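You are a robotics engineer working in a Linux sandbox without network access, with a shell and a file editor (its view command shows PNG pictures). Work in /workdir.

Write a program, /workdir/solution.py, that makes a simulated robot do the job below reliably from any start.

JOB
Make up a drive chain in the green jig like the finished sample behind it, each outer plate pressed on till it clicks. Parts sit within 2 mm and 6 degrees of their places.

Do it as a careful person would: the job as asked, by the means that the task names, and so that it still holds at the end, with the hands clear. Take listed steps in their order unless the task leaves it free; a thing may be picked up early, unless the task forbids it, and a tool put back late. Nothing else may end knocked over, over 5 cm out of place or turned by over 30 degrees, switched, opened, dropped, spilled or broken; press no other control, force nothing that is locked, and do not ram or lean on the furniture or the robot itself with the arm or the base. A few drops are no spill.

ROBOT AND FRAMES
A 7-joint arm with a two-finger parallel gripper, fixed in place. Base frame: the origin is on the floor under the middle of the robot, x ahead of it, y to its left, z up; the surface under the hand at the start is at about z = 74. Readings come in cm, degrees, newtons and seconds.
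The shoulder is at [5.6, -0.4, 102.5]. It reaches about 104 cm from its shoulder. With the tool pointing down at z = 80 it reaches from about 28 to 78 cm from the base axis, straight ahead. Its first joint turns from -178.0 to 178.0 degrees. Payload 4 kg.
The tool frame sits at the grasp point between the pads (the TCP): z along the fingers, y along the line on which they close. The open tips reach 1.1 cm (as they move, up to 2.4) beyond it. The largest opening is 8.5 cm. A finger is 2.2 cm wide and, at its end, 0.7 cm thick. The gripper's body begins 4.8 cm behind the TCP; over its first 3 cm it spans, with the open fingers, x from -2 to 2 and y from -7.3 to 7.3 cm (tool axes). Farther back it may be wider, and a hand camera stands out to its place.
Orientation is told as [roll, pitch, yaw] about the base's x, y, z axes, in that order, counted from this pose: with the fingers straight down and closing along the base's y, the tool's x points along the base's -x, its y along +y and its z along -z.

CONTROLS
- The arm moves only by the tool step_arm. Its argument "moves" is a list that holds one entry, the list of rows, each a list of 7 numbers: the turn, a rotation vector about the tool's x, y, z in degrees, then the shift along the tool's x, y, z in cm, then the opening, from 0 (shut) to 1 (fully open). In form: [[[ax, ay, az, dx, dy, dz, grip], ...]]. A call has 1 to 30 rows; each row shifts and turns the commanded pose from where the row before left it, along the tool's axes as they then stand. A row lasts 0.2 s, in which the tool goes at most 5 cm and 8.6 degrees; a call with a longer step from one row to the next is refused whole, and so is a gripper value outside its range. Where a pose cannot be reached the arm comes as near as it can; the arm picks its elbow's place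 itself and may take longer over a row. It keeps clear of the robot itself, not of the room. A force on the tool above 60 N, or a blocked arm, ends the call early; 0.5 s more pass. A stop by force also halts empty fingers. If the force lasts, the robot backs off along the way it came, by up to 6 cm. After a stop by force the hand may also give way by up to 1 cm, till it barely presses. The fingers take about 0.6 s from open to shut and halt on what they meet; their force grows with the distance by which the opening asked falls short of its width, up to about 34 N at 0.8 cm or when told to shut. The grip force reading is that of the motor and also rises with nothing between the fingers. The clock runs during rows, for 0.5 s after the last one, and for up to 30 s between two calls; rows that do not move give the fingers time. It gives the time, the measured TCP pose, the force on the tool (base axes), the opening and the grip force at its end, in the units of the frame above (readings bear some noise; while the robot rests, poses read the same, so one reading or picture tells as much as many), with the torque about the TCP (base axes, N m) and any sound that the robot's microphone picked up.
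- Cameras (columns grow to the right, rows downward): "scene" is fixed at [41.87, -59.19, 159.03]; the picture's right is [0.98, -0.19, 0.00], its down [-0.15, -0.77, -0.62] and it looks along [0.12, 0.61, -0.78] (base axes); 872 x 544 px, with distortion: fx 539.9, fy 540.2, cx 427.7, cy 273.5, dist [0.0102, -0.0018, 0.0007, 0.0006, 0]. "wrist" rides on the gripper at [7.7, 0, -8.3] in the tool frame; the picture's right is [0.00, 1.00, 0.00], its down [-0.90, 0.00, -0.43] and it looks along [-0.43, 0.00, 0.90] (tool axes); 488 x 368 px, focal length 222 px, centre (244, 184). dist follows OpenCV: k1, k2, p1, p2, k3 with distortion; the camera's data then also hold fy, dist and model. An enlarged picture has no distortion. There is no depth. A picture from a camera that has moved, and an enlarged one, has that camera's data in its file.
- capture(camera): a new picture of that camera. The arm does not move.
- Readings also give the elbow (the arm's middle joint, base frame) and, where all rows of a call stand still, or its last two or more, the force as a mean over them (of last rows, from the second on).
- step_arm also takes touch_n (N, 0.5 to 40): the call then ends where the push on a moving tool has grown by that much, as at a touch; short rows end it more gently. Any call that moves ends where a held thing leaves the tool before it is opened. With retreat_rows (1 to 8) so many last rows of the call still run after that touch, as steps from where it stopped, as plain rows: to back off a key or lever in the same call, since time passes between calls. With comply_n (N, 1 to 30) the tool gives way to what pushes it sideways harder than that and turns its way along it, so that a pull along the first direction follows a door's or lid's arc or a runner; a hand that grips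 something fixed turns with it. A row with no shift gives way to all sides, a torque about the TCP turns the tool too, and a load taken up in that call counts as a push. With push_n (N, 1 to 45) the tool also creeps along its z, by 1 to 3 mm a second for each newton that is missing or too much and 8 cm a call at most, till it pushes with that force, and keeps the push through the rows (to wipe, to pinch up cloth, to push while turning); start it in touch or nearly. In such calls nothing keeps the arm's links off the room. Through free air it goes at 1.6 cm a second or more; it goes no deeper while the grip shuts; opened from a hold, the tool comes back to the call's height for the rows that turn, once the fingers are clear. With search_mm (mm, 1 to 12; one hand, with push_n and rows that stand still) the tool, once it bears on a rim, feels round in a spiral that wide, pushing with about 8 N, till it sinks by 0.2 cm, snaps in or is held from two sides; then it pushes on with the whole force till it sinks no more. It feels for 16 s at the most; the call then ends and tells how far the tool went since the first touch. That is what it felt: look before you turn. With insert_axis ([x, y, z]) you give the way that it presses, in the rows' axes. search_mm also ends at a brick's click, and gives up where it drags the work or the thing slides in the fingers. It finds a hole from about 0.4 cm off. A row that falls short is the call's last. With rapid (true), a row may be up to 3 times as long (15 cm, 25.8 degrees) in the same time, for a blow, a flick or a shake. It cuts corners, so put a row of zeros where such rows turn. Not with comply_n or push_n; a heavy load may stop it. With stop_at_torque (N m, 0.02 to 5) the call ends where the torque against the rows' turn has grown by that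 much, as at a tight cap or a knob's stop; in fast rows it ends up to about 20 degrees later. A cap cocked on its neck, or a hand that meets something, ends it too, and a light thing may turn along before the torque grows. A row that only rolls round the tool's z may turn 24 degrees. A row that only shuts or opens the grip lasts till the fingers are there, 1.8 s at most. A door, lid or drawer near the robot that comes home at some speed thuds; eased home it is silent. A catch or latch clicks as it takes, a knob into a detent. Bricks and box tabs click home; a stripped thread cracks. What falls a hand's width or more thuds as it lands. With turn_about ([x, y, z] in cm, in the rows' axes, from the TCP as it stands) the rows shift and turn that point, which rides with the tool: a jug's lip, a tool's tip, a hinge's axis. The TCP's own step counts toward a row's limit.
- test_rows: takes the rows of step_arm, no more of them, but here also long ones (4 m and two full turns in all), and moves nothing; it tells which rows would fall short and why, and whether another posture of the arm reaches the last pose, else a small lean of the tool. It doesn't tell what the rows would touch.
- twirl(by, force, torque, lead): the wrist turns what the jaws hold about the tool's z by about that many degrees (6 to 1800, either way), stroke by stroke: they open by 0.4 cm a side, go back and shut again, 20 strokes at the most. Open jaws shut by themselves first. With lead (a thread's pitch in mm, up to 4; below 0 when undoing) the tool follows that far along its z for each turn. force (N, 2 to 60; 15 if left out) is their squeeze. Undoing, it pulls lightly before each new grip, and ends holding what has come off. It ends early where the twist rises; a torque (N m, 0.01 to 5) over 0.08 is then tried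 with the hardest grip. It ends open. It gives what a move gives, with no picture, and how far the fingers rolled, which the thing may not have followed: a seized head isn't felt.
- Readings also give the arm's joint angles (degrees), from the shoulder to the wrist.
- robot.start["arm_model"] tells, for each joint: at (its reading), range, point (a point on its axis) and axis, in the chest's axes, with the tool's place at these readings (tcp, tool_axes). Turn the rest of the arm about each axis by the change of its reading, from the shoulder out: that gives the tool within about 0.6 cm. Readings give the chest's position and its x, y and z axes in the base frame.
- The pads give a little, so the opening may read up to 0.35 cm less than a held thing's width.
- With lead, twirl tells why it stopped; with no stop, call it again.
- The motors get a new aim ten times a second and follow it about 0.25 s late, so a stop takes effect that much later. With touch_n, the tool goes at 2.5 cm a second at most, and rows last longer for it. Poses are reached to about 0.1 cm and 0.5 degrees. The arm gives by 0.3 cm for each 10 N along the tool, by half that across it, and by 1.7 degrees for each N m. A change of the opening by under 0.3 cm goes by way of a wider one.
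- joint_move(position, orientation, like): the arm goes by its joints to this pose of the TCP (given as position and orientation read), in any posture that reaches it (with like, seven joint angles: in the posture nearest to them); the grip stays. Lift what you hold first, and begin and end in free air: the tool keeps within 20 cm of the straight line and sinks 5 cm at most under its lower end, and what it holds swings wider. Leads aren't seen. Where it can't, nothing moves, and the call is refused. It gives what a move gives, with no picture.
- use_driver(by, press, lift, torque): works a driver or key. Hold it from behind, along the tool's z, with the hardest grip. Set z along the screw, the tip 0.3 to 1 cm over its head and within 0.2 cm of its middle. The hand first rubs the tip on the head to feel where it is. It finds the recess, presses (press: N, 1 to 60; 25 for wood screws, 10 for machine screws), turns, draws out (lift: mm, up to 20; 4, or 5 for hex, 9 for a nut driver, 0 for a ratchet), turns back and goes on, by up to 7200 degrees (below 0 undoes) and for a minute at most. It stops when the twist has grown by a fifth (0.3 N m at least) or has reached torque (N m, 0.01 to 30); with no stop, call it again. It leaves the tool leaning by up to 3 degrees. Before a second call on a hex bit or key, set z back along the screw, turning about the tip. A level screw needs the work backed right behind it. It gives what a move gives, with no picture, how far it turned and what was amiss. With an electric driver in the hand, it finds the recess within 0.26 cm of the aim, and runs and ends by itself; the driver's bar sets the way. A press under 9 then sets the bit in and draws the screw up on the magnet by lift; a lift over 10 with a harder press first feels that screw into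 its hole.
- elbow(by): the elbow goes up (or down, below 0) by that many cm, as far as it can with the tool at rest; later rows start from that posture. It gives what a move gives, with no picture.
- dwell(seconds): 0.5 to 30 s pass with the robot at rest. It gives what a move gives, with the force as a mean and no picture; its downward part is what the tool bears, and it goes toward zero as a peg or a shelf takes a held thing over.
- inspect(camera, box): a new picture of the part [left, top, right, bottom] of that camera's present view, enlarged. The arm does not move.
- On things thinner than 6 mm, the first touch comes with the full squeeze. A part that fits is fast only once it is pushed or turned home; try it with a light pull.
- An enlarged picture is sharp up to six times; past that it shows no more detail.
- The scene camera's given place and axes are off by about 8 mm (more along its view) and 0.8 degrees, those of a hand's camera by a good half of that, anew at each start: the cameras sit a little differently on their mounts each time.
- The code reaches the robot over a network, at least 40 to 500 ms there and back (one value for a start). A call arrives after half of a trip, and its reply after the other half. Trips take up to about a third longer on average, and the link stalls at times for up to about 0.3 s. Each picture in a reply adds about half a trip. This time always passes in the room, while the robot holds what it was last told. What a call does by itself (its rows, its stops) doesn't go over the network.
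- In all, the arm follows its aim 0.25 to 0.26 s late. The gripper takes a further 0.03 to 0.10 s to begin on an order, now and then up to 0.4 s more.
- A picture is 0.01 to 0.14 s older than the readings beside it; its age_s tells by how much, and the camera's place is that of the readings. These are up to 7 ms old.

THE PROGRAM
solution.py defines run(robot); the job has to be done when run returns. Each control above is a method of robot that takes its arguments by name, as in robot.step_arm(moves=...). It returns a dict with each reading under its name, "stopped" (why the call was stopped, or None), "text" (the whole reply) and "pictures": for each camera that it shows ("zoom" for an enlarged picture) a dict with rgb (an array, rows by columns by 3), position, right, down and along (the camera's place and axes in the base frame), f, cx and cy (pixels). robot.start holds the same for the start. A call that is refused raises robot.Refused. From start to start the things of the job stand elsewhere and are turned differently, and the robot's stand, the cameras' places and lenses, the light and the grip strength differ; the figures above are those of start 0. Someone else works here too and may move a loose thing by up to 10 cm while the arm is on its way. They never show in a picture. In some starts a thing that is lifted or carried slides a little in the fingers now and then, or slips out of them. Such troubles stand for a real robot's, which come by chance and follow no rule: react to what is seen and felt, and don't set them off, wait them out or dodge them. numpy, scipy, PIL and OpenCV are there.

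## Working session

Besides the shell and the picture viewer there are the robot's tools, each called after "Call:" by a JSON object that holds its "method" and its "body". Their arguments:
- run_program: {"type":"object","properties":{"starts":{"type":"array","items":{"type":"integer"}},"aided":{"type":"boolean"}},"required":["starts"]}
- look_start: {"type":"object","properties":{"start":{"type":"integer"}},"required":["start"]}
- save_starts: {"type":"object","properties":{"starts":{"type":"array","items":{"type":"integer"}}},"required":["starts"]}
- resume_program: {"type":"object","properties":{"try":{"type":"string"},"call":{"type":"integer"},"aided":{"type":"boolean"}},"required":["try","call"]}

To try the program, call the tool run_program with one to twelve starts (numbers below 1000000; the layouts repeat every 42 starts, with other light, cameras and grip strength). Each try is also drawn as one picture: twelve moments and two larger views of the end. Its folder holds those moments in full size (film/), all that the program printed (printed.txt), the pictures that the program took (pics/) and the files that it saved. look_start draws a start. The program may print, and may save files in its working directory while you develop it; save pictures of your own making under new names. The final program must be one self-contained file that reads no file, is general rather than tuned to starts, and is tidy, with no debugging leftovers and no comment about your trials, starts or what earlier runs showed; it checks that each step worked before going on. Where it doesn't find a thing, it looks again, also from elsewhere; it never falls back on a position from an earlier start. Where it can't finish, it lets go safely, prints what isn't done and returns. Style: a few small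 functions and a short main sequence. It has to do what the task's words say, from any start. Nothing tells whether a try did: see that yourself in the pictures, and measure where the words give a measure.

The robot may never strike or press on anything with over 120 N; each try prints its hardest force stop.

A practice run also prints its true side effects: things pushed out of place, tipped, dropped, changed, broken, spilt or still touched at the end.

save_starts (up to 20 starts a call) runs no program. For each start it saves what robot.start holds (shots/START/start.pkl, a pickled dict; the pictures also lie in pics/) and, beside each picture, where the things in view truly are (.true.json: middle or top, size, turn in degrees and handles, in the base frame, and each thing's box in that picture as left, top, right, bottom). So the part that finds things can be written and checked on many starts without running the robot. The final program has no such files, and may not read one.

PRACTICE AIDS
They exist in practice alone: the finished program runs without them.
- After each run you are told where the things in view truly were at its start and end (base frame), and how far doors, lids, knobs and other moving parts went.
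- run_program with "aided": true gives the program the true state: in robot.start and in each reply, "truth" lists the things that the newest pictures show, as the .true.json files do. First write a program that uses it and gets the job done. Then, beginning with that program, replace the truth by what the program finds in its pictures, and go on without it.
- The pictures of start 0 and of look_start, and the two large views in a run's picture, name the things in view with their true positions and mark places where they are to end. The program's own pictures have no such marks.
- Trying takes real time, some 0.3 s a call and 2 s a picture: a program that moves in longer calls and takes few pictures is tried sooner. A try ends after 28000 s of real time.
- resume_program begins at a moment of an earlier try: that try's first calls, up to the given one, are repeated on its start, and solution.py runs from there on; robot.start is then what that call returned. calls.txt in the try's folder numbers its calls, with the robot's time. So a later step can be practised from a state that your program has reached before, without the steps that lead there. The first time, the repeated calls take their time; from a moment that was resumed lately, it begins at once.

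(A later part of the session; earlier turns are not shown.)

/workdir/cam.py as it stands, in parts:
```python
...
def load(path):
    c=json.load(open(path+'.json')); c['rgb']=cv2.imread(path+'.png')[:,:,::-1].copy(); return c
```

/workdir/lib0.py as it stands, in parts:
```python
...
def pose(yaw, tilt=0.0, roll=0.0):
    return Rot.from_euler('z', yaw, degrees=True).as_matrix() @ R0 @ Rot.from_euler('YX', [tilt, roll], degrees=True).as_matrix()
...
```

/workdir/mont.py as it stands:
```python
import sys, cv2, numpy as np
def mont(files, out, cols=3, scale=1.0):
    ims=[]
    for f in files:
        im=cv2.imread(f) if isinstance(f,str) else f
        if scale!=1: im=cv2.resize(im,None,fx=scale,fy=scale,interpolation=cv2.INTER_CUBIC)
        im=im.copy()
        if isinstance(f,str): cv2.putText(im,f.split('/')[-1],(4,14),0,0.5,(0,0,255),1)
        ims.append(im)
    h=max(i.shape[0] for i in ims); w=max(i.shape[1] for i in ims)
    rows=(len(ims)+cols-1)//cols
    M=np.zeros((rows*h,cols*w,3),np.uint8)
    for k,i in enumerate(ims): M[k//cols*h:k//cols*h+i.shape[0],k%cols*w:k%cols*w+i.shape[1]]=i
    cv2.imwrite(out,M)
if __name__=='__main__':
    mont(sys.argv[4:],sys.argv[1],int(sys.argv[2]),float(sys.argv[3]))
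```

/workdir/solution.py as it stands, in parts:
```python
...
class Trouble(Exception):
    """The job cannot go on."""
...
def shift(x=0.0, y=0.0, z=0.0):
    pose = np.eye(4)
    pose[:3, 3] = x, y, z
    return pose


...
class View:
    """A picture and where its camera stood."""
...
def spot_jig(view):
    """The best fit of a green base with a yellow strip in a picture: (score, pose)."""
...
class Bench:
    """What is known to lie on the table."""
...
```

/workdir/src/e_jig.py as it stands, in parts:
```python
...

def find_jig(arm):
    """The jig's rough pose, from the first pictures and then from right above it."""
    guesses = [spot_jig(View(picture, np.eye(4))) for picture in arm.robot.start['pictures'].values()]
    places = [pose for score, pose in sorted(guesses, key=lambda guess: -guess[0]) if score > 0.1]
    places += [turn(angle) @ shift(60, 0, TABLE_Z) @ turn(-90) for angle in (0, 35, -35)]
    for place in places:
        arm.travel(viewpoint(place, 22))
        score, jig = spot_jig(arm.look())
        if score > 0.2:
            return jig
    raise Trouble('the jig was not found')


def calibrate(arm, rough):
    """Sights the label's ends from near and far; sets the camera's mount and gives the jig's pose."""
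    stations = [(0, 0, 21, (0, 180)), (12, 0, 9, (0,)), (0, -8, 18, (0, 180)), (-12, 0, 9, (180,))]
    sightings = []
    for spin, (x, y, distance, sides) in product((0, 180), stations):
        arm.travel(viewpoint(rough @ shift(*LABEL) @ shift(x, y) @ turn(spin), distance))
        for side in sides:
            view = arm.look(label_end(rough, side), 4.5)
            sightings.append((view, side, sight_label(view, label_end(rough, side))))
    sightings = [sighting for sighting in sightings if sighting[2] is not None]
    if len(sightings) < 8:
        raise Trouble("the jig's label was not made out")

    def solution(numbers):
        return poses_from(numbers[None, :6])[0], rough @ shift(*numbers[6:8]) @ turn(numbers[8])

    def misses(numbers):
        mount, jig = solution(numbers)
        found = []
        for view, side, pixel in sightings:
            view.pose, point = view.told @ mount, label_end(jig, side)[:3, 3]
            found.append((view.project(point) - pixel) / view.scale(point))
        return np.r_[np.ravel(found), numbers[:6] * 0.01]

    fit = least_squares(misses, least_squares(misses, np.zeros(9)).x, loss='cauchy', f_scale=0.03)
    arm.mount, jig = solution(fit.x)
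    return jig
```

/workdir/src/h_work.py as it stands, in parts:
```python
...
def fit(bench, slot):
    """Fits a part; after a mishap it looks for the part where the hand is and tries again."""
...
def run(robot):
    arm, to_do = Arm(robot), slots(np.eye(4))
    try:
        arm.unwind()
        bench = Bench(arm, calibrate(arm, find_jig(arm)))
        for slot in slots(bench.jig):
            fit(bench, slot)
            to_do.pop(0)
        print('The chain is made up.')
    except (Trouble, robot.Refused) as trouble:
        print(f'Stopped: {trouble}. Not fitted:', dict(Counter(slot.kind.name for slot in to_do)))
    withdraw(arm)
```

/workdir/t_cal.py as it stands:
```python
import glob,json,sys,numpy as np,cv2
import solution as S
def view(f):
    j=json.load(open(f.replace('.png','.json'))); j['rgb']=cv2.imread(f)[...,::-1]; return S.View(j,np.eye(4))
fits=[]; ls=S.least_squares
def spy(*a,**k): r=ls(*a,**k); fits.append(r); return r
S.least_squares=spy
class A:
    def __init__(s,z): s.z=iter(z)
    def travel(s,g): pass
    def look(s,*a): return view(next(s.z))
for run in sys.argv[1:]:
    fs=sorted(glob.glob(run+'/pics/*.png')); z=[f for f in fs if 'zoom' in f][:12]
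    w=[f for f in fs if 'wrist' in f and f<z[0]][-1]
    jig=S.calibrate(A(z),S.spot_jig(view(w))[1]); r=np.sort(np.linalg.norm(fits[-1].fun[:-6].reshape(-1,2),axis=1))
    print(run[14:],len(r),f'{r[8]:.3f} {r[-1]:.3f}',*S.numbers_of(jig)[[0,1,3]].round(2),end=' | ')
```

View /workdir/m.png

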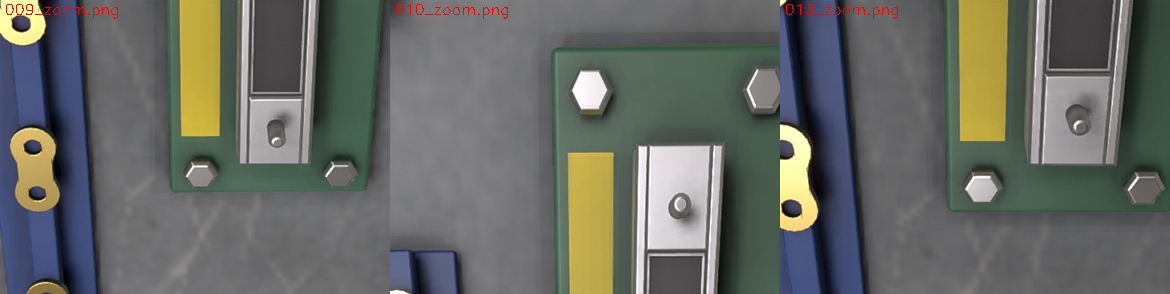

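```bash
cd /workdir; python3 - <<'E'
s=open('src/e_jig.py').read()
i=s.index('def find_jig'); j=s.index('def calibrate')
find=s[i:j]; s=s[:i]+s[j:]
find=find.replace('''"""The jig's rough pose, from the first pictures and then from right above it."""''','''"""The jig's pose: guessed from the first pictures, seen from above, then measured closely."""''')
find=find.replace("""        score, jig = spot_jig(arm.look())
        if score > 0.2:
            return jig
""","""        score, rough = spot_jig(arm.look())
        jig = calibrate(arm, rough) if score > 0.2 else None
        if jig is not None:
            return jig
""")
def sub(s,a,b):
    assert s.count(a)==1,a; return s.replace(a,b)
s=sub(s,"""    if len(sightings) < 8:
        raise Trouble("the jig's label was not made out")
""","")
s=sub(s,"""    arm.mount, jig = solution(fit.x)
""","""    if (norm(fit.fun[:-6].reshape(-1, 2), axis=1) < 0.1).sum() < 8:
        return None
    arm.mount, jig = solution(fit.x)
""")
s=sub(s,'''sets the camera's mount and gives the jig's pose."""''','''sets the camera's mount; gives the jig's pose or None."""''')
tail=s[len(s.rstrip('\n')):]
open('src/e_jig.py','w').write(s.rstrip('\n')+'\n\n\n'+find.rstrip('\n')+tail)
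s=open('src/h_work.py').read(); open('src/h_work.py','w').write(sub(s,"Bench(arm, calibrate(arm, find_jig(arm)))","Bench(arm, find_jig(arm))"))
E
sh build.sh; awk 'length>110' solution.py; sed -n '/^# -* finding the jig/,/^Part = /p' solution.py; python3 t_cal.py runs/028_start1020 runs/028_start1026; python3 - <<'E'
import numpy as np, solution as S, json, cv2
f='runs/028_start1020/pics/000_wrist'; j=json.load(open(f+'.json')); j['rgb']=cv2.imread(f+'.png')[...,::-1]
class A:
    def travel(s,g): pass
    def look(s,*a): return S.View(j,np.eye(4))
print('\nwrong place ->',S.calibrate(A(),S.shift(40,-20,74)))
E
md5sum solution.py; cp -r src src_v7; cp solution.py final_v7.py
```

```text
978 solution.py
# ---------------------------------------------------------------- finding the jig

def label_end(jig, side):
    return jig @ shift(*LABEL) @ turn(side) @ shift(LABEL_HALF[0])


def sight_label(view, guess):
    """The pixel at which an end of the yellow label shows, or None."""
    path = [[-2.5, 1, 0], [0, 1, 0], [0, -1, 0], [-2.5, -1, 0]] * np.array([1, LABEL_HALF[1], 1])
    edges = np.vstack([strokes(np.linspace(a, b, 21)) for a, b in zip(path, path[1:])])
    view.image = np.dstack([np.maximum(view.rgb[..., :2].min(2) - view.rgb[..., 2], 0) / 150] * 3)
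    score, pose = match([view], edges, guess, (3.5, 3.5, 0, 8, 0, 0), 12000)
    return view.project(pose[:3, 3]) if score > 0.5 else None


def calibrate(arm, rough):
    """Sights the label's ends from near and far; sets the camera's mount; gives the jig's pose or None."""
    stations = [(0, 0, 21, (0, 180)), (12, 0, 9, (0,)), (0, -8, 18, (0, 180)), (-12, 0, 9, (180,))]
    sightings = []
    for spin, (x, y, distance, sides) in product((0, 180), stations):
        arm.travel(viewpoint(rough @ shift(*LABEL) @ shift(x, y) @ turn(spin), distance))
        for side in sides:
            view = arm.look(label_end(rough, side), 4.5)
            sightings.append((view, side, sight_label(view, label_end(rough, side))))
    sightings = [sighting for sighting in sightings if sighting[2] is not None]

    def solution(numbers):
        return poses_from(numbers[None, :6])[0], rough @ shift(*numbers[6:8]) @ turn(numbers[8])

    def misses(numbers):
        mount, jig = solution(numbers)
        found = []
        for view, side, pixel in sightings:
            view.pose, point = view.told @ mount, label_end(jig, side)[:3, 3]
            found.append((view.project(point) - pixel) / view.scale(point))
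        return np.r_[np.ravel(found), numbers[:6] * 0.01]

    fit = least_squares(misses, least_squares(misses, np.zeros(9)).x, loss='cauchy', f_scale=0.03)
    if (norm(fit.fun[:-6].reshape(-1, 2), axis=1) < 0.1).sum() < 8:
        return None
    arm.mount, jig = solution(fit.x)
    return jig


def find_jig(arm):
    """The jig's pose: guessed from the first pictures, seen from above, then measured closely."""
    guesses = [spot_jig(View(picture, np.eye(4))) for picture in arm.robot.start['pictures'].values()]
    places = [pose for score, pose in sorted(guesses, key=lambda guess: -guess[0]) if score > 0.1]
    places += [turn(angle) @ shift(60, 0, TABLE_Z) @ turn(-90) for angle in (0, 35, -35)]
    for place in places:
        arm.travel(viewpoint(place, 22))
        score, rough = spot_jig(arm.look())
        jig = calibrate(arm, rough) if score > 0.2 else None
        if jig is not None:
            return jig
    raise Trouble('the jig was not found')


# ---------------------------------------------------------------- finding the loose parts

Part = namedtuple('Part', 'kind pose')
1020 12 0.017 0.020 69.02 12.0 -90.02 | 1026 12 0.018 0.066 64.03 12.01 -90.02 | 
wrong place -> None
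cdb0ec38aaca0fc8055c8decaa2b1813  solution.py
```

Call:
{"method": "run_program", "body": {"starts": [1027,1028,1029,1030,1034,1037,1040,1042,1044,1045,1047,1062]}}

```text
start 1027: the program ran to its end; ended at 598 s after 481 calls; force stops 0; side effects: none; picture: runs/029_start1027/film.png
truly, at the start (base frame, cm): pin link middle [53.9, 17.1, 75.1], turned -135.0 degrees; pin link middle [69.5, 17.8, 75.1], turned 92.0 degrees; pin link middle [68.8, 1.7, 75.1], turned 101.0 degrees; pin link middle [82.0, 19.4, 75.1], turned 168.0 degrees; pin link middle [71.3, 11.8, 75.1], turned -113.0 degrees; roller link middle [53.2, -34.4, 74.7], turned 74.0 degrees; roller link middle [42.9, -14.6, 74.7], turned -24.0 degrees; roller link middle [46.4, -23.4, 74.7], turned 155.0 degrees; roller link middle [80.6, -22.4, 74.7], turned 85.0 degrees; roller link middle [70.2, -40.0, 74.7], turned -64.0 degrees; roller link middle [72.8, -8.3, 74.7], turned 21.0 degrees; outer plate middle [53.3, 9.6, 75.3], turned -96.0 degrees; outer plate middle [52.6, 3.0, 75.3], turned -96.0 degrees; outer plate middle [51.9, -3.6, 75.3], turned -96.0 degrees; outer plate middle [51.1, -10.1, 75.3], turned -96.0 degrees; outer plate middle [50.4, -16.7, 75.3], turned -96.0 degrees
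truly, at the end (base frame, cm): pin link middle [64.0, -6.8, 77.5], turned 90.0 degrees; pin link middle [64.0, -3.0, 77.5], turned 90.0 degrees; pin link middle [64.0, 4.6, 77.5], turned 90.0 degrees; pin link middle [64.0, -10.7, 77.5], turned 90.0 degrees; pin link middle [64.0, 0.8, 77.5], turned -90.0 degrees; roller link middle [64.0, -8.7, 77.4], turned 90.0 degrees; roller link middle [64.0, 2.7, 77.4], turned -89.0 degrees; roller link middle [64.0, -4.9, 77.4], turned 90.0 degrees; roller link middle [64.0, -1.1, 77.4], turned 89.0 degrees; roller link middle [64.0, -12.6, 77.4], turned -90.0 degrees; roller link middle [64.0, 6.5, 77.4], turned 90.0 degrees; outer plate middle [64.0, -10.7, 78.2], turned -90.0 degrees; outer plate middle [64.0, 4.6, 78.2], turned -90.0 degrees; outer plate middle [64.0, 0.8, 78.2], turned -90.0 degrees; outer plate middle [64.0, -3.0, 78.2], turned -90.0 degrees; outer plate middle [64.0, -6.8, 78.2], turned -90.0 degrees
The chain is made up.

start 1028: the program ran to its end; ended at 725 s after 521 calls; force stops 0; side effects: none; picture: runs/029_start1028/film.png
truly, at the start (base frame, cm): pin link middle [38.0, -60.6, 75.1], turned -169.0 degrees; pin link middle [50.1, -54.7, 75.1], turned 46.0 degrees; pin link middle [56.5, -52.0, 75.1], turned -103.0 degrees; pin link middle [63.1, -36.4, 75.1], turned 86.0 degrees; pin link middle [41.0, -30.0, 75.1], turned -152.0 degrees; roller link middle [25.7, -72.2, 74.7], turned 164.0 degrees; roller link middle [18.1, -76.2, 74.7], turned 22.0 degrees; roller link middle [12.6, -40.8, 74.7], turned 56.0 degrees; roller link middle [26.3, -42.3, 74.7], turned 112.0 degrees; roller link middle [10.1, -73.5, 74.7], turned -26.0 degrees; roller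 link middle [11.9, -61.0, 74.7], turned -134.0 degrees; outer plate middle [36.5, -46.5, 75.3], turned -138.0 degrees; outer plate middle [31.5, -50.9, 75.3], turned -138.0 degrees; outer plate middle [26.6, -55.3, 75.3], turned -138.0 degrees; outer plate middle [21.7, -59.6, 75.3], turned -138.0 degrees; outer plate middle [16.8, -64.0, 75.3], turned -138.0 degrees
truly, at the end (base frame, cm): pin link middle [38.8, -51.7, 77.5], turned -135.0 degrees; pin link middle [36.1, -54.4, 77.5], turned -135.0 degrees; pin link middle [30.7, -59.8, 77.5], turned 45.0 degrees; pin link middle [33.4, -57.1, 77.5], turned 45.0 degrees; roller link middle [40.1, -50.4, 77.4], turned -134.0 degrees; roller link middle [34.7, -55.8, 77.4], turned 44.0 degrees; roller link middle [32.0, -58.5, 77.4], turned 45.0 degrees; roller link middle [42.8, -47.7, 77.4], turned 45.0 degrees; roller link middle [29.3, -61.2, 77.3], turned -135.0 degrees; roller link middle [37.4, -53.1, 77.4], turned -135.0 degrees; outer plate middle [41.4, -49.0, 78.2], turned -135.0 degrees; outer plate middle [38.8, -51.7, 78.2], turned -135.0 degrees; outer plate middle [36.1, -54.4, 78.2], turned -135.0 degrees; outer plate middle [33.4, -57.1, 78.2], turned -135.0 degrees; outer plate middle [30.7, -59.8, 78.2], turned -135.0 degrees; plate rail middle [26.6, -55.2, 74.6], turned -138.0 degrees
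Trying again: a part slipped out of the fingers
Trying again: a part slipped out of the fingers
The chain is made up.

start 1029: the program ran to its end; ended at 625 s after 497 calls; force stops 0; side effects: none; picture: runs/029_start1029/film.png
truly, at the start (base frame, cm): pin link middle [69.3, 3.6, 75.1], turned 132.0 degrees; pin link middle [43.2, 13.2, 75.1], turned -10.0 degrees; pin link middle [63.3, 38.1, 75.1], turned 12.0 degrees; pin link middle [72.0, 33.5, 75.1], turned 116.0 degrees; pin link middle [74.4, 43.0, 75.1], turned -11.0 degrees; roller link middle [42.7, 2.9, 74.7], turned -43.0 degrees; roller link middle [77.5, -19.8, 74.7], turned 137.0 degrees; roller link middle [68.4, 16.5, 74.7], turned 89.0 degrees; roller link middle [58.3, -13.0, 74.7], turned -117.0 degrees; roller link middle [68.2, -9.6, 74.7], turned 128.0 degrees; roller link middle [54.1, -25.5, 74.7], turned 168.0 degrees; outer plate middle [57.5, 21.8, 75.3], turned -103.0 degrees; outer plate middle [56.0, 15.3, 75.3], turned -103.0 degrees; outer plate middle [54.6, 8.9, 75.3], turned -103.0 degrees; outer plate middle [53.2, 2.5, 75.3], turned -103.0 degrees; outer plate middle [51.7, -4.0, 75.3], turned -103.0 degrees
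truly, at the end (base frame, cm): pin link middle [64.0, 10.8, 77.5], turned 90.0 degrees; pin link middle [64.0, 3.2, 77.5], turned 90.0 degrees; pin link middle [64.0, 7.0, 77.5], turned 89.0 degrees; pin link middle [64.0, -0.6, 77.5], turned -90.0 degrees; roller link middle [64.0, 8.9, 77.4], turned -89.0 degrees; roller link middle [64.0, 1.2, 77.4], turned 90.0 degrees; roller link middle [64.0, 5.1, 77.4], turned -90.0 degrees; roller link middle [64.0, 12.7, 77.4], turned -91.0 degrees; roller link middle [64.0, -2.6, 77.4], turned 90.0 degrees; outer plate middle [64.0, -0.6, 78.2], turned -90.0 degrees; outer plate middle [64.0, 14.6, 78.2], turned -90.0 degrees; outer plate middle [64.0, 10.8, 78.2], turned -90.0 degrees; outer plate middle [64.0, 7.0, 78.2], turned -91.0 degrees; outer plate middle [64.0, 3.2, 78.2], turned -90.0 degrees; plate rail middle [54.6, 8.9, 74.6], turned -103.0 degrees
The chain is made up.

start 1030: the program ran to its end; ended at 587 s after 456 calls; force stops 0; side effects: none; picture: runs/029_start1030/film.png
truly, at the start (base frame, cm): pin link middle [82.2, 30.8, 75.1], turned -46.0 degrees; pin link middle [69.5, 26.2, 75.1], turned -156.0 degrees; pin link middle [74.3, 39.9, 75.1], turned -12.0 degrees; pin link middle [57.9, 25.6, 75.1], turned -90.0 degrees; pin link middle [50.5, 34.2, 75.1], turned 3.0 degrees; roller link middle [75.3, 2.1, 74.7], turned -179.0 degrees; roller link middle [62.7, -20.1, 74.7], turned 98.0 degrees; roller link middle [71.7, -18.5, 74.7], turned 87.0 degrees; roller link middle [77.7, -12.1, 74.7], turned 53.0 degrees; roller link middle [75.4, 8.3, 74.7], turned -116.0 degrees; roller link middle [51.9, -8.6, 74.7], turned -10.0 degrees; outer plate middle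 [59.4, 17.6, 75.3], turned -87.0 degrees; outer plate middle [59.8, 11.0, 75.3], turned -87.0 degrees; outer plate middle [60.2, 4.4, 75.3], turned -87.0 degrees; outer plate middle [60.5, -2.2, 75.3], turned -87.0 degrees; outer plate middle [60.9, -8.8, 75.3], turned -87.0 degrees
truly, at the end (base frame, cm): pin link middle [69.0, 2.0, 77.5], turned -90.0 degrees; pin link middle [69.0, 9.6, 77.5], turned 90.0 degrees; pin link middle [69.0, -5.6, 77.5], turned -90.0 degrees; pin link middle [69.0, 5.8, 77.5], turned -90.0 degrees; pin link middle [69.0, -1.8, 77.5], turned -90.0 degrees; roller link middle [69.0, 7.7, 77.4], turned -91.0 degrees; roller link middle [69.0, -3.7, 77.4], turned 90.0 degrees; roller link middle [69.0, 0.1, 77.4], turned 90.0 degrees; roller link middle [69.0, 3.9, 77.4], turned 90.0 degrees; roller link middle [69.0, 11.5, 77.4], turned -90.0 degrees; roller link middle [69.0, -7.5, 77.4], turned -91.0 degrees; outer plate middle [69.0, -5.6, 78.2], turned -89.0 degrees; outer plate middle [69.0, 9.6, 78.2], turned -89.0 degrees; outer plate middle [69.0, 5.8, 78.2], turned -90.0 degrees; outer plate middle [69.0, 2.0, 78.2], turned -90.0 degrees; outer plate middle [69.0, -1.8, 78.2], turned -90.0 degrees
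The chain is made up.

start 1034: the program ran to its end; ended at 829 s after 535 calls; force stops 0; side effects: none; picture: runs/029_start1034/film.png
truly, at the start (base frame, cm): pin link middle [70.7, 17.9, 75.1], turned 170.0 degrees; pin link middle [50.4, 24.8, 75.1], turned 129.0 degrees; pin link middle [57.3, 23.1, 75.1], turned 33.0 degrees; pin link middle [65.7, 35.5, 75.1], turned 25.0 degrees; pin link middle [48.1, 3.3, 75.1], turned 91.0 degrees; roller link middle [45.4, -24.4, 74.7], turned 70.0 degrees; roller link middle [45.1, -2.8, 74.7], turned 83.0 degrees; roller link middle [64.1, -23.7, 74.7], turned -94.0 degrees; roller link middle [54.4, -21.9, 74.7], turned -174.0 degrees; roller link middle [71.4, -6.1, 74.7], turned 132.0 degrees; roller link middle [68.2, -15.7, 74.7], turned -16.0 degrees; outer plate middle [54.7, 13.1, 75.3], turned -89.0 degrees; outer plate middle [54.8, 6.5, 75.3], turned -89.0 degrees; outer plate middle [54.9, -0.1, 75.3], turned -89.0 degrees; outer plate middle [55.1, -6.7, 75.3], turned -89.0 degrees; outer plate middle [55.2, -13.3, 75.3], turned -89.0 degrees
truly, at the end (base frame, cm): pin link middle [64.0, 14.7, 77.5], turned -90.0 degrees; pin link middle [64.0, 3.2, 77.5], turned 90.0 degrees; pin link middle [64.0, 10.8, 77.5], turned 90.0 degrees; pin link middle [64.0, -0.6, 77.5], turned -90.0 degrees; pin link middle [64.0, 7.0, 77.5], turned 90.0 degrees; roller link middle [64.0, -2.5, 77.4], turned 90.0 degrees; roller link middle [64.0, 12.8, 77.4], turned 90.0 degrees; roller link middle [64.0, 1.3, 77.4], turned -90.0 degrees; roller link middle [64.0, 5.1, 77.4], turned -91.0 degrees; roller link middle [64.0, 16.6, 77.4], turned -90.0 degrees; roller link middle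 [64.0, 8.9, 77.4], turned 90.0 degrees; outer plate middle [64.0, 14.7, 78.2], turned -90.0 degrees; outer plate middle [64.0, 10.8, 78.2], turned -90.0 degrees; outer plate middle [64.0, 7.0, 78.2], turned -90.0 degrees; outer plate middle [64.0, 3.2, 78.2], turned -90.0 degrees; outer plate middle [64.0, -0.6, 78.2], turned -90.0 degrees
Trying again: the fingers shut beside the pin link
Trying again: a part slipped out of the fingers
The chain is made up.

start 1037: the program ran to its end; ended at 756 s after 499 calls; force stops 0; side effects: none; picture: runs/029_start1037/film.png
truly, at the start (base frame, cm): pin link middle [44.3, 14.9, 75.1], turned -109.0 degrees; pin link middle [65.0, 39.5, 75.1], turned -156.0 degrees; pin link middle [77.6, 40.8, 75.1], turned -45.0 degrees; pin link middle [69.3, 29.9, 75.1], turned 175.0 degrees; pin link middle [58.7, 43.7, 75.1], turned 50.0 degrees; roller link middle [46.9, 5.6, 74.7], turned -112.0 degrees; roller link middle [80.5, -3.6, 74.7], turned 125.0 degrees; roller link middle [50.7, -12.8, 74.7], turned 22.0 degrees; roller link middle [63.9, -19.7, 74.7], turned 117.0 degrees; roller link middle [63.5, -10.6, 74.7], turned 65.0 degrees; roller link middle [50.0, 12.1, 74.7], turned -77.0 degrees; outer plate middle [57.5, 32.4, 75.3], turned -93.0 degrees; outer plate middle [57.2, 25.9, 75.3], turned -93.0 degrees; outer plate middle [56.9, 19.3, 75.3], turned -93.0 degrees; outer plate middle [56.6, 12.7, 75.3], turned -93.0 degrees; outer plate middle [56.2, 6.1, 75.3], turned -93.0 degrees
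truly, at the end (base frame, cm): pin link middle [64.0, 17.0, 77.5], turned -90.0 degrees; pin link middle [64.0, 20.8, 77.5], turned -90.0 degrees; pin link middle [64.0, 13.2, 77.5], turned -90.0 degrees; pin link middle [64.0, 24.7, 77.5], turned -90.0 degrees; pin link middle [64.0, 9.4, 77.5], turned 90.0 degrees; roller link middle [64.0, 22.7, 77.4], turned -90.0 degrees; roller link middle [64.0, 18.9, 77.4], turned -90.0 degrees; roller link middle [64.0, 11.3, 77.4], turned 90.0 degrees; roller link middle [64.0, 7.5, 77.4], turned 90.0 degrees; roller link middle [64.0, 15.1, 77.4], turned 90.0 degrees; roller link middle [64.0, 26.6, 77.4], turned -90.0 degrees; outer plate middle [64.0, 9.4, 78.2], turned -90.0 degrees; outer plate middle [64.0, 24.7, 78.2], turned -90.0 degrees; outer plate middle [64.0, 20.8, 78.2], turned -90.0 degrees; outer plate middle [64.0, 17.0, 78.2], turned -90.0 degrees; outer plate middle [64.0, 13.2, 78.2], turned -90.0 degrees
Trying again: the fingers shut beside the pin link
The chain is made up.

start 1040: the program ran to its end; ended at 678 s after 496 calls; force stops 0; side effects: none; picture: runs/029_start1040/film.png
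truly, at the start (base frame, cm): pin link middle [63.3, 46.3, 75.1], turned -42.0 degrees; pin link middle [78.2, 41.0, 75.1], turned 180.0 degrees; pin link middle [68.6, 4.9, 75.1], turned 88.0 degrees; pin link middle [69.7, 23.6, 75.1], turned 34.0 degrees; pin link middle [67.3, 35.5, 75.1], turned 39.0 degrees; roller link middle [55.6, -8.0, 74.7], turned 104.0 degrees; roller link middle [54.8, -21.1, 74.7], turned -165.0 degrees; roller link middle [40.1, 9.1, 74.7], turned 50.0 degrees; roller link middle [71.0, -16.8, 74.7], turned 160.0 degrees; roller link middle [76.3, -4.3, 74.7], turned -112.0 degrees; roller link middle [53.0, -12.9, 74.7], turned 179.0 degrees; outer plate middle [59.1, 32.2, 75.3], turned -98.0 degrees; outer plate middle [58.2, 25.6, 75.3], turned -98.0 degrees; outer plate middle [57.3, 19.1, 75.3], turned -98.0 degrees; outer plate middle [56.3, 12.6, 75.3], turned -98.0 degrees; outer plate middle [55.4, 6.0, 75.3], turned -98.0 degrees
truly, at the end (base frame, cm): pin link middle [64.0, 4.4, 77.5], turned -90.0 degrees; pin link middle [64.0, 8.2, 77.5], turned 89.0 degrees; pin link middle [64.0, 15.8, 77.5], turned 90.0 degrees; pin link middle [64.0, 12.0, 77.5], turned 91.0 degrees; roller link middle [64.0, 13.9, 77.4], turned 90.0 degrees; roller link middle [64.0, 2.5, 77.4], turned 90.0 degrees; roller link middle [64.0, 21.5, 77.4], turned 90.0 degrees; roller link middle [64.0, 6.3, 77.4], turned 91.0 degrees; roller link middle [64.0, 17.7, 77.4], turned -90.0 degrees; roller link middle [64.0, 10.1, 77.4], turned 89.0 degrees; outer plate middle [64.0, 4.4, 78.2], turned -90.0 degrees; outer plate middle [64.0, 8.2, 78.2], turned -91.0 degrees; outer plate middle [64.0, 19.6, 78.2], turned -90.0 degrees; outer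 plate middle [64.0, 15.8, 78.2], turned -90.0 degrees; outer plate middle [64.0, 12.0, 78.2], turned -90.0 degrees; plate rail middle [57.3, 19.1, 74.6], turned -98.0 degrees
The chain is made up.

start 1042: the program ran to its end; ended at 586 s after 498 calls; force stops 0; side effects: none; picture: runs/029_start1042/film.png
truly, at the start (base frame, cm): pin link middle [54.8, 19.3, 75.1], turned 116.0 degrees; pin link middle [63.1, 27.9, 75.1], turned -168.0 degrees; pin link middle [83.0, 30.4, 75.1], turned -69.0 degrees; pin link middle [78.4, 15.8, 75.1], turned 86.0 degrees; pin link middle [82.0, 22.4, 75.1], turned -155.0 degrees; roller link middle [74.8, -8.1, 74.7], turned 71.0 degrees; roller link middle [42.4, -14.2, 74.7], turned 108.0 degrees; roller link middle [73.9, -0.6, 74.7], turned 120.0 degrees; roller link middle [53.8, -2.5, 74.7], turned 77.0 degrees; roller link middle [48.7, -23.1, 74.7], turned -1.0 degrees; roller link middle [69.5, -15.8, 74.7], turned 56.0 degrees; outer plate middle [59.6, 6.0, 75.3], turned -90.0 degrees; outer plate middle [59.6, -0.6, 75.3], turned -90.0 degrees; outer plate middle [59.6, -7.2, 75.3], turned -90.0 degrees; outer plate middle [59.6, -13.8, 75.3], turned -90.0 degrees; outer plate middle [59.7, -20.4, 75.3], turned -90.0 degrees
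truly, at the end (base frame, cm): pin link middle [69.0, 9.6, 77.5], turned 90.0 degrees; pin link middle [69.0, -1.8, 77.5], turned 90.0 degrees; pin link middle [69.0, -5.6, 77.5], turned -90.0 degrees; pin link middle [69.0, 2.0, 77.5], turned 90.0 degrees; pin link middle [69.0, 5.8, 77.5], turned 91.0 degrees; roller link middle [69.0, 7.7, 77.4], turned 90.0 degrees; roller link middle [69.0, -7.5, 77.4], turned 90.0 degrees; roller link middle [69.0, 11.5, 77.4], turned -90.0 degrees; roller link middle [69.0, 3.9, 77.4], turned 90.0 degrees; roller link middle [69.0, -3.7, 77.4], turned -90.0 degrees; roller link middle [69.0, 0.1, 77.4], turned 89.0 degrees; outer plate middle [69.0, 9.6, 78.2], turned -90.0 degrees; outer plate middle [69.0, 5.8, 78.2], turned -90.0 degrees; outer plate middle [69.0, 2.0, 78.2], turned -90.0 degrees; outer plate middle [69.0, -1.8, 78.2], turned -90.0 degrees; outer plate middle [69.0, -5.6, 78.2], turned -89.0 degrees
The chain is made up.

start 1044: the program ran to its end; ended at 746 s after 525 calls; force stops 0; side effects: none; picture: runs/029_start1044/film.png
truly, at the start (base frame, cm): pin link middle [57.2, 21.1, 75.1], turned -21.0 degrees; pin link middle [74.6, 4.3, 75.1], turned -109.0 degrees; pin link middle [70.0, 32.6, 75.1], turned 165.0 degrees; pin link middle [60.2, 40.0, 75.1], turned 10.0 degrees; pin link middle [73.5, 13.0, 75.1], turned 104.0 degrees; roller link middle [49.3, 9.6, 74.7], turned -52.0 degrees; roller link middle [54.2, -9.6, 74.7], turned 28.0 degrees; roller link middle [84.1, -26.0, 74.7], turned -128.0 degrees; roller link middle [77.9, -22.5, 74.7], turned -97.0 degrees; roller link middle [74.1, -7.0, 74.7], turned 91.0 degrees; roller link middle [55.9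, -23.1, 74.7], turned -12.0 degrees; outer plate middle [62.0, 10.8, 75.3], turned -93.0 degrees; outer plate middle [61.6, 4.2, 75.3], turned -93.0 degrees; outer plate middle [61.3, -2.4, 75.3], turned -93.0 degrees; outer plate middle [60.9, -9.0, 75.3], turned -93.0 degrees; outer plate middle [60.5, -15.6, 75.3], turned -93.0 degrees
truly, at the end (base frame, cm): pin link middle [69.0, 2.0, 77.5], turned -89.0 degrees; pin link middle [69.0, 5.8, 77.5], turned -90.0 degrees; pin link middle [69.0, -1.8, 77.5], turned 90.0 degrees; pin link middle [69.0, -5.6, 77.5], turned -90.0 degrees; pin link middle [69.0, 9.7, 77.5], turned 90.0 degrees; roller link middle [69.0, 7.7, 77.4], turned -90.0 degrees; roller link middle [69.0, 3.9, 77.4], turned 90.0 degrees; roller link middle [69.0, -7.5, 77.4], turned -90.0 degrees; roller link middle [69.0, 0.1, 77.4], turned -90.0 degrees; roller link middle [69.0, 11.6, 77.4], turned 90.0 degrees; roller link middle [69.0, -3.7, 77.4], turned -89.0 degrees; outer plate middle [69.0, 9.7, 78.2], turned -90.0 degrees; outer plate middle [69.0, 5.8, 78.2], turned -90.0 degrees; outer plate middle [69.0, 2.0, 78.2], turned -89.0 degrees; outer plate middle [69.0, -1.8, 78.2], turned -90.0 degrees; outer plate middle [69.0, -5.6, 78.2], turned -90.0 degrees
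Trying again: the fingers shut beside the pin link
The chain is made up.

start 1045: the program ran to its end; ended at 669 s after 509 calls; force stops 0; side effects: none; picture: runs/029_start1045/film.png
truly, at the start (base frame, cm): pin link middle [71.8, -4.4, 75.1], turned -54.0 degrees; pin link middle [60.9, 42.8, 75.1], turned -22.0 degrees; pin link middle [69.2, 25.8, 75.1], turned 118.0 degrees; pin link middle [59.3, 9.8, 75.1], turned 91.0 degrees; pin link middle [62.3, 32.8, 75.1], turned -93.0 degrees; roller link middle [61.4, -21.0, 74.7], turned -61.0 degrees; roller link middle [76.7, -16.0, 74.7], turned -117.0 degrees; roller link middle [54.0, -20.5, 74.7], turned 168.0 degrees; roller link middle [79.2, -21.1, 74.7], turned 8.0 degrees; roller link middle [72.2, 8.9, 74.7], turned 168.0 degrees; roller link middle [43.7, 4.0, 74.7], turned 110.0 degrees; outer plate middle [54.8, 20.2, 75.3], turned -92.0 degrees; outer plate middle [54.6, 13.6, 75.3], turned -92.0 degrees; outer plate middle [54.4, 7.0, 75.3], turned -92.0 degrees; outer plate middle [54.2, 0.4, 75.3], turned -92.0 degrees; outer plate middle [54.0, -6.2, 75.3], turned -92.0 degrees
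truly, at the end (base frame, cm): pin link middle [64.0, 7.0, 77.5], turned -90.0 degrees; pin link middle [64.0, -0.6, 77.5], turned -90.0 degrees; pin link middle [64.0, 10.8, 77.5], turned -89.0 degrees; pin link middle [64.0, 14.6, 77.5], turned 90.0 degrees; pin link middle [64.0, 3.2, 77.5], turned 89.0 degrees; roller link middle [64.0, 5.1, 77.4], turned -90.0 degrees; roller link middle [64.0, 8.9, 77.4], turned -90.0 degrees; roller link middle [64.0, 1.3, 77.4], turned 90.0 degrees; roller link middle [64.0, -2.5, 77.4], turned -89.0 degrees; roller link middle [64.0, 16.5, 77.4], turned -90.0 degrees; roller link middle [64.0, 12.7, 77.4], turned 90.0 degrees; outer plate middle [64.0, -0.6, 78.2], turned -90.0 degrees; outer plate middle [64.0, 14.6, 78.2], turned -89.0 degrees; outer plate middle [64.0, 10.8, 78.2], turned -89.0 degrees; outer plate middle [64.0, 7.0, 78.2], turned -90.0 degrees; outer plate middle [64.0, 3.2, 78.2], turned -90.0 degrees
Trying again: a part slipped out of the fingers
The chain is made up.

start 1047: the program ran to its end; ended at 605 s after 419 calls; force stops 0; side effects: none; picture: runs/029_start1047/film.png
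truly, at the start (base frame, cm): pin link middle [61.0, 21.8, 75.1], turned 174.0 degrees; pin link middle [36.2, 22.3, 75.1], turned 55.0 degrees; pin link middle [70.4, 1.6, 75.1], turned 118.0 degrees; pin link middle [37.5, 12.1, 75.1], turned -77.0 degrees; pin link middle [75.7, 19.7, 75.1], turned 55.0 degrees; roller link middle [46.2, 12.4, 74.7], turned -41.0 degrees; roller link middle [43.2, 3.0, 74.7], turned -19.0 degrees; roller link middle [51.7, -15.7, 74.7], turned -42.0 degrees; roller link middle [72.6, -18.9, 74.7], turned 115.0 degrees; roller link middle [42.4, -8.3, 74.7], turned -177.0 degrees; roller link middle [47.5, -25.7, 74.7], turned 24.0 degrees; outer plate middle [55.2, 25.3, 75.3], turned -89.0 degrees; outer plate middle [55.3, 18.7, 75.3], turned -89.0 degrees; outer plate middle [55.4, 12.1, 75.3], turned -89.0 degrees; outer plate middle [55.6, 5.5, 75.3], turned -89.0 degrees; outer plate middle [55.7, -1.1, 75.3], turned -89.0 degrees
truly, at the end (base frame, cm): pin link middle [64.0, 5.8, 77.5], turned -91.0 degrees; pin link middle [64.0, -5.7, 77.5], turned 90.0 degrees; pin link middle [64.0, 9.7, 77.5], turned -90.0 degrees; pin link middle [64.0, -1.8, 77.5], turned -90.0 degrees; pin link middle [64.0, 2.0, 77.5], turned 90.0 degrees; roller link middle [64.0, 11.6, 77.3], turned 90.0 degrees; roller link middle [64.0, 7.8, 77.4], turned 90.0 degrees; roller link middle [64.0, 3.9, 77.4], turned -89.0 degrees; roller link middle [64.0, 0.1, 77.4], turned 90.0 degrees; roller link middle [64.0, -3.7, 77.4], turned 90.0 degrees; roller link middle [64.0, -7.6, 77.3], turned -89.0 degrees; outer plate middle [64.0, -5.7, 78.2], turned -91.0 degrees; outer plate middle [64.0, -1.8, 78.2], turned -90.0 degrees; outer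 plate middle [64.0, 9.7, 78.2], turned -90.0 degrees; outer plate middle [64.0, 5.8, 78.2], turned -91.0 degrees; outer plate middle [64.0, 2.0, 78.2], turned -90.0 degrees
The chain is made up.

start 1062: the program ran to its end; ended at 599 s after 473 calls; force stops 0; side effects: none; picture: runs/029_start1062/film.png
truly, at the start (base frame, cm): pin link middle [72.8, 30.3, 75.1], turned -95.0 degrees; pin link middle [74.3, 15.9, 75.1], turned -92.0 degrees; pin link middle [52.0, 34.4, 75.1], turned -162.0 degrees; pin link middle [53.3, 45.1, 75.1], turned 155.0 degrees; pin link middle [67.6, 34.7, 75.1], turned 4.0 degrees; roller link middle [91.6, -11.7, 74.7], turned -95.0 degrees; roller link middle [60.8, -21.1, 74.7], turned 41.0 degrees; roller link middle [77.9, -6.5, 74.7], turned 168.0 degrees; roller link middle [45.7, -14.4, 74.7], turned -161.0 degrees; roller link middle [64.2, -4.6, 74.7], turned 119.0 degrees; roller link middle [74.2, 6.8, 74.7], turned 67.0 degrees; outer plate middle [57.6, 34.2, 75.3], turned -81.0 degrees; outer plate middle [58.6, 27.7, 75.3], turned -81.0 degrees; outer plate middle [59.6, 21.2, 75.3], turned -81.0 degrees; outer plate middle [60.6, 14.6, 75.3], turned -81.0 degrees; outer plate middle [61.6, 8.1, 75.3], turned -81.0 degrees
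truly, at the end (base frame, cm): pin link middle [69.0, 15.8, 77.5], turned -90.0 degrees; pin link middle [69.0, 8.2, 77.5], turned -90.0 degrees; pin link middle [69.0, 4.4, 77.5], turned 90.0 degrees; pin link middle [69.0, 12.0, 77.5], turned 90.0 degrees; roller link middle [69.0, 10.1, 77.4], turned -90.0 degrees; roller link middle [69.0, 6.3, 77.4], turned 90.0 degrees; roller link middle [69.0, 13.9, 77.4], turned -90.0 degrees; roller link middle [69.0, 2.5, 77.3], turned -91.0 degrees; roller link middle [69.0, 17.7, 77.4], turned 90.0 degrees; outer plate middle [69.0, 4.4, 78.2], turned -90.0 degrees; outer plate middle [69.0, 8.2, 78.2], turned -91.0 degrees; outer plate middle [69.0, 15.8, 78.2], turned -90.0 degrees; outer plate middle [69.0, 12.0, 78.2], turned -90.0 degrees; plate rail middle [59.6, 21.2, 74.6], turned -81.0 degrees
Trying again: the fingers shut beside the pin link
The chain is made up.
```

```bash
cd /workdir; ls runs/029_start1062/film; python3 - <<'E'
import glob,cv2
from mont import mont
ims=[]
for s in (1062,1029,1040,1028):
    im=cv2.imread(sorted(glob.glob(f'runs/029_start{s}/film/*'))[-1]); print(im.shape)
E
```

```text
00_0s.png
01_33s.png
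02_56s.png
03_90s.png
04_115s.png
05_144s.png
06_186s.png
07_233s.png
08_290s.png
09_399s.png
10_493s.png
11_599s.png
(400, 640, 3)
(400, 640, 3)
(400, 640, 3)
(400, 640, 3)
```

View /workdir/runs/029_start1062/film.png

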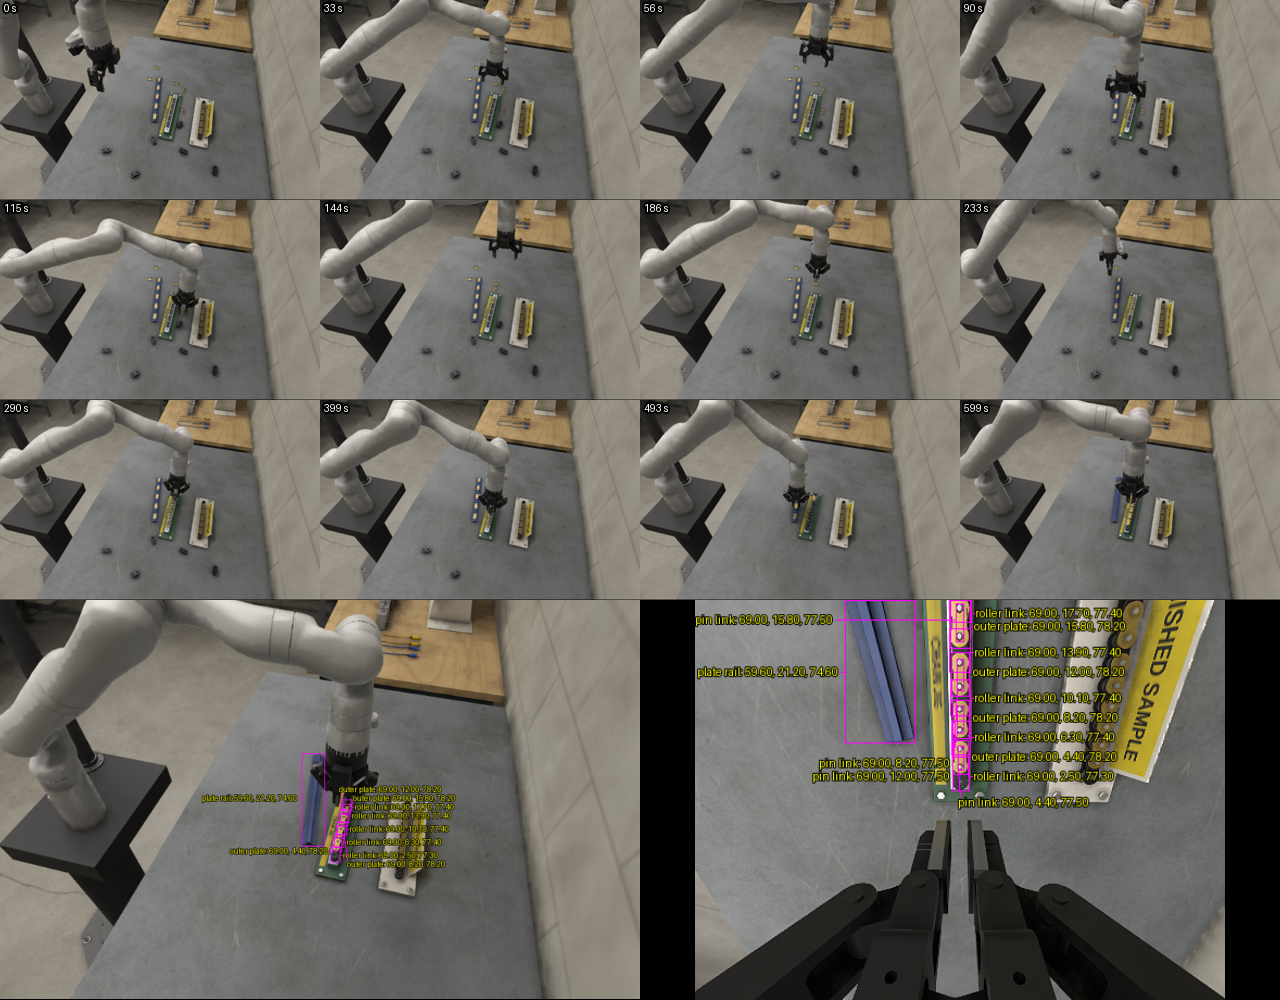

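```bash
cd /workdir; python3 - <<'E'
import glob,cv2,json,numpy as np
from mont import mont
ims=[]
for s,p in ((1062,(69,19.6)),(1029,(64,14.6)),(1040,(64,19.6)),(1028,(41.4,-49))):
    for f in sorted(glob.glob(f'runs/029_start{s}/pics/*zoom.png'))[::-1]:
        j=json.load(open(f.replace('.png','.json'))); R=np.column_stack([j['right'],j['down'],j['along']])
        q=R.T@(np.array([*p,78.2])-j['position']); u=q[:2]/q[2]*j['f']+[j['cx'],j['cy']]
        if q[2]>0 and 20<u[0]<468 and 20<u[1]<348:
            im=cv2.imread(f); cv2.putText(im,f'{s} {f[-12:]}',(4,14),0,0.5,(0,0,255),1); ims.append(im); break
mont(ims,'m.png',4,0.8)
E
```

```text
(no output)
```

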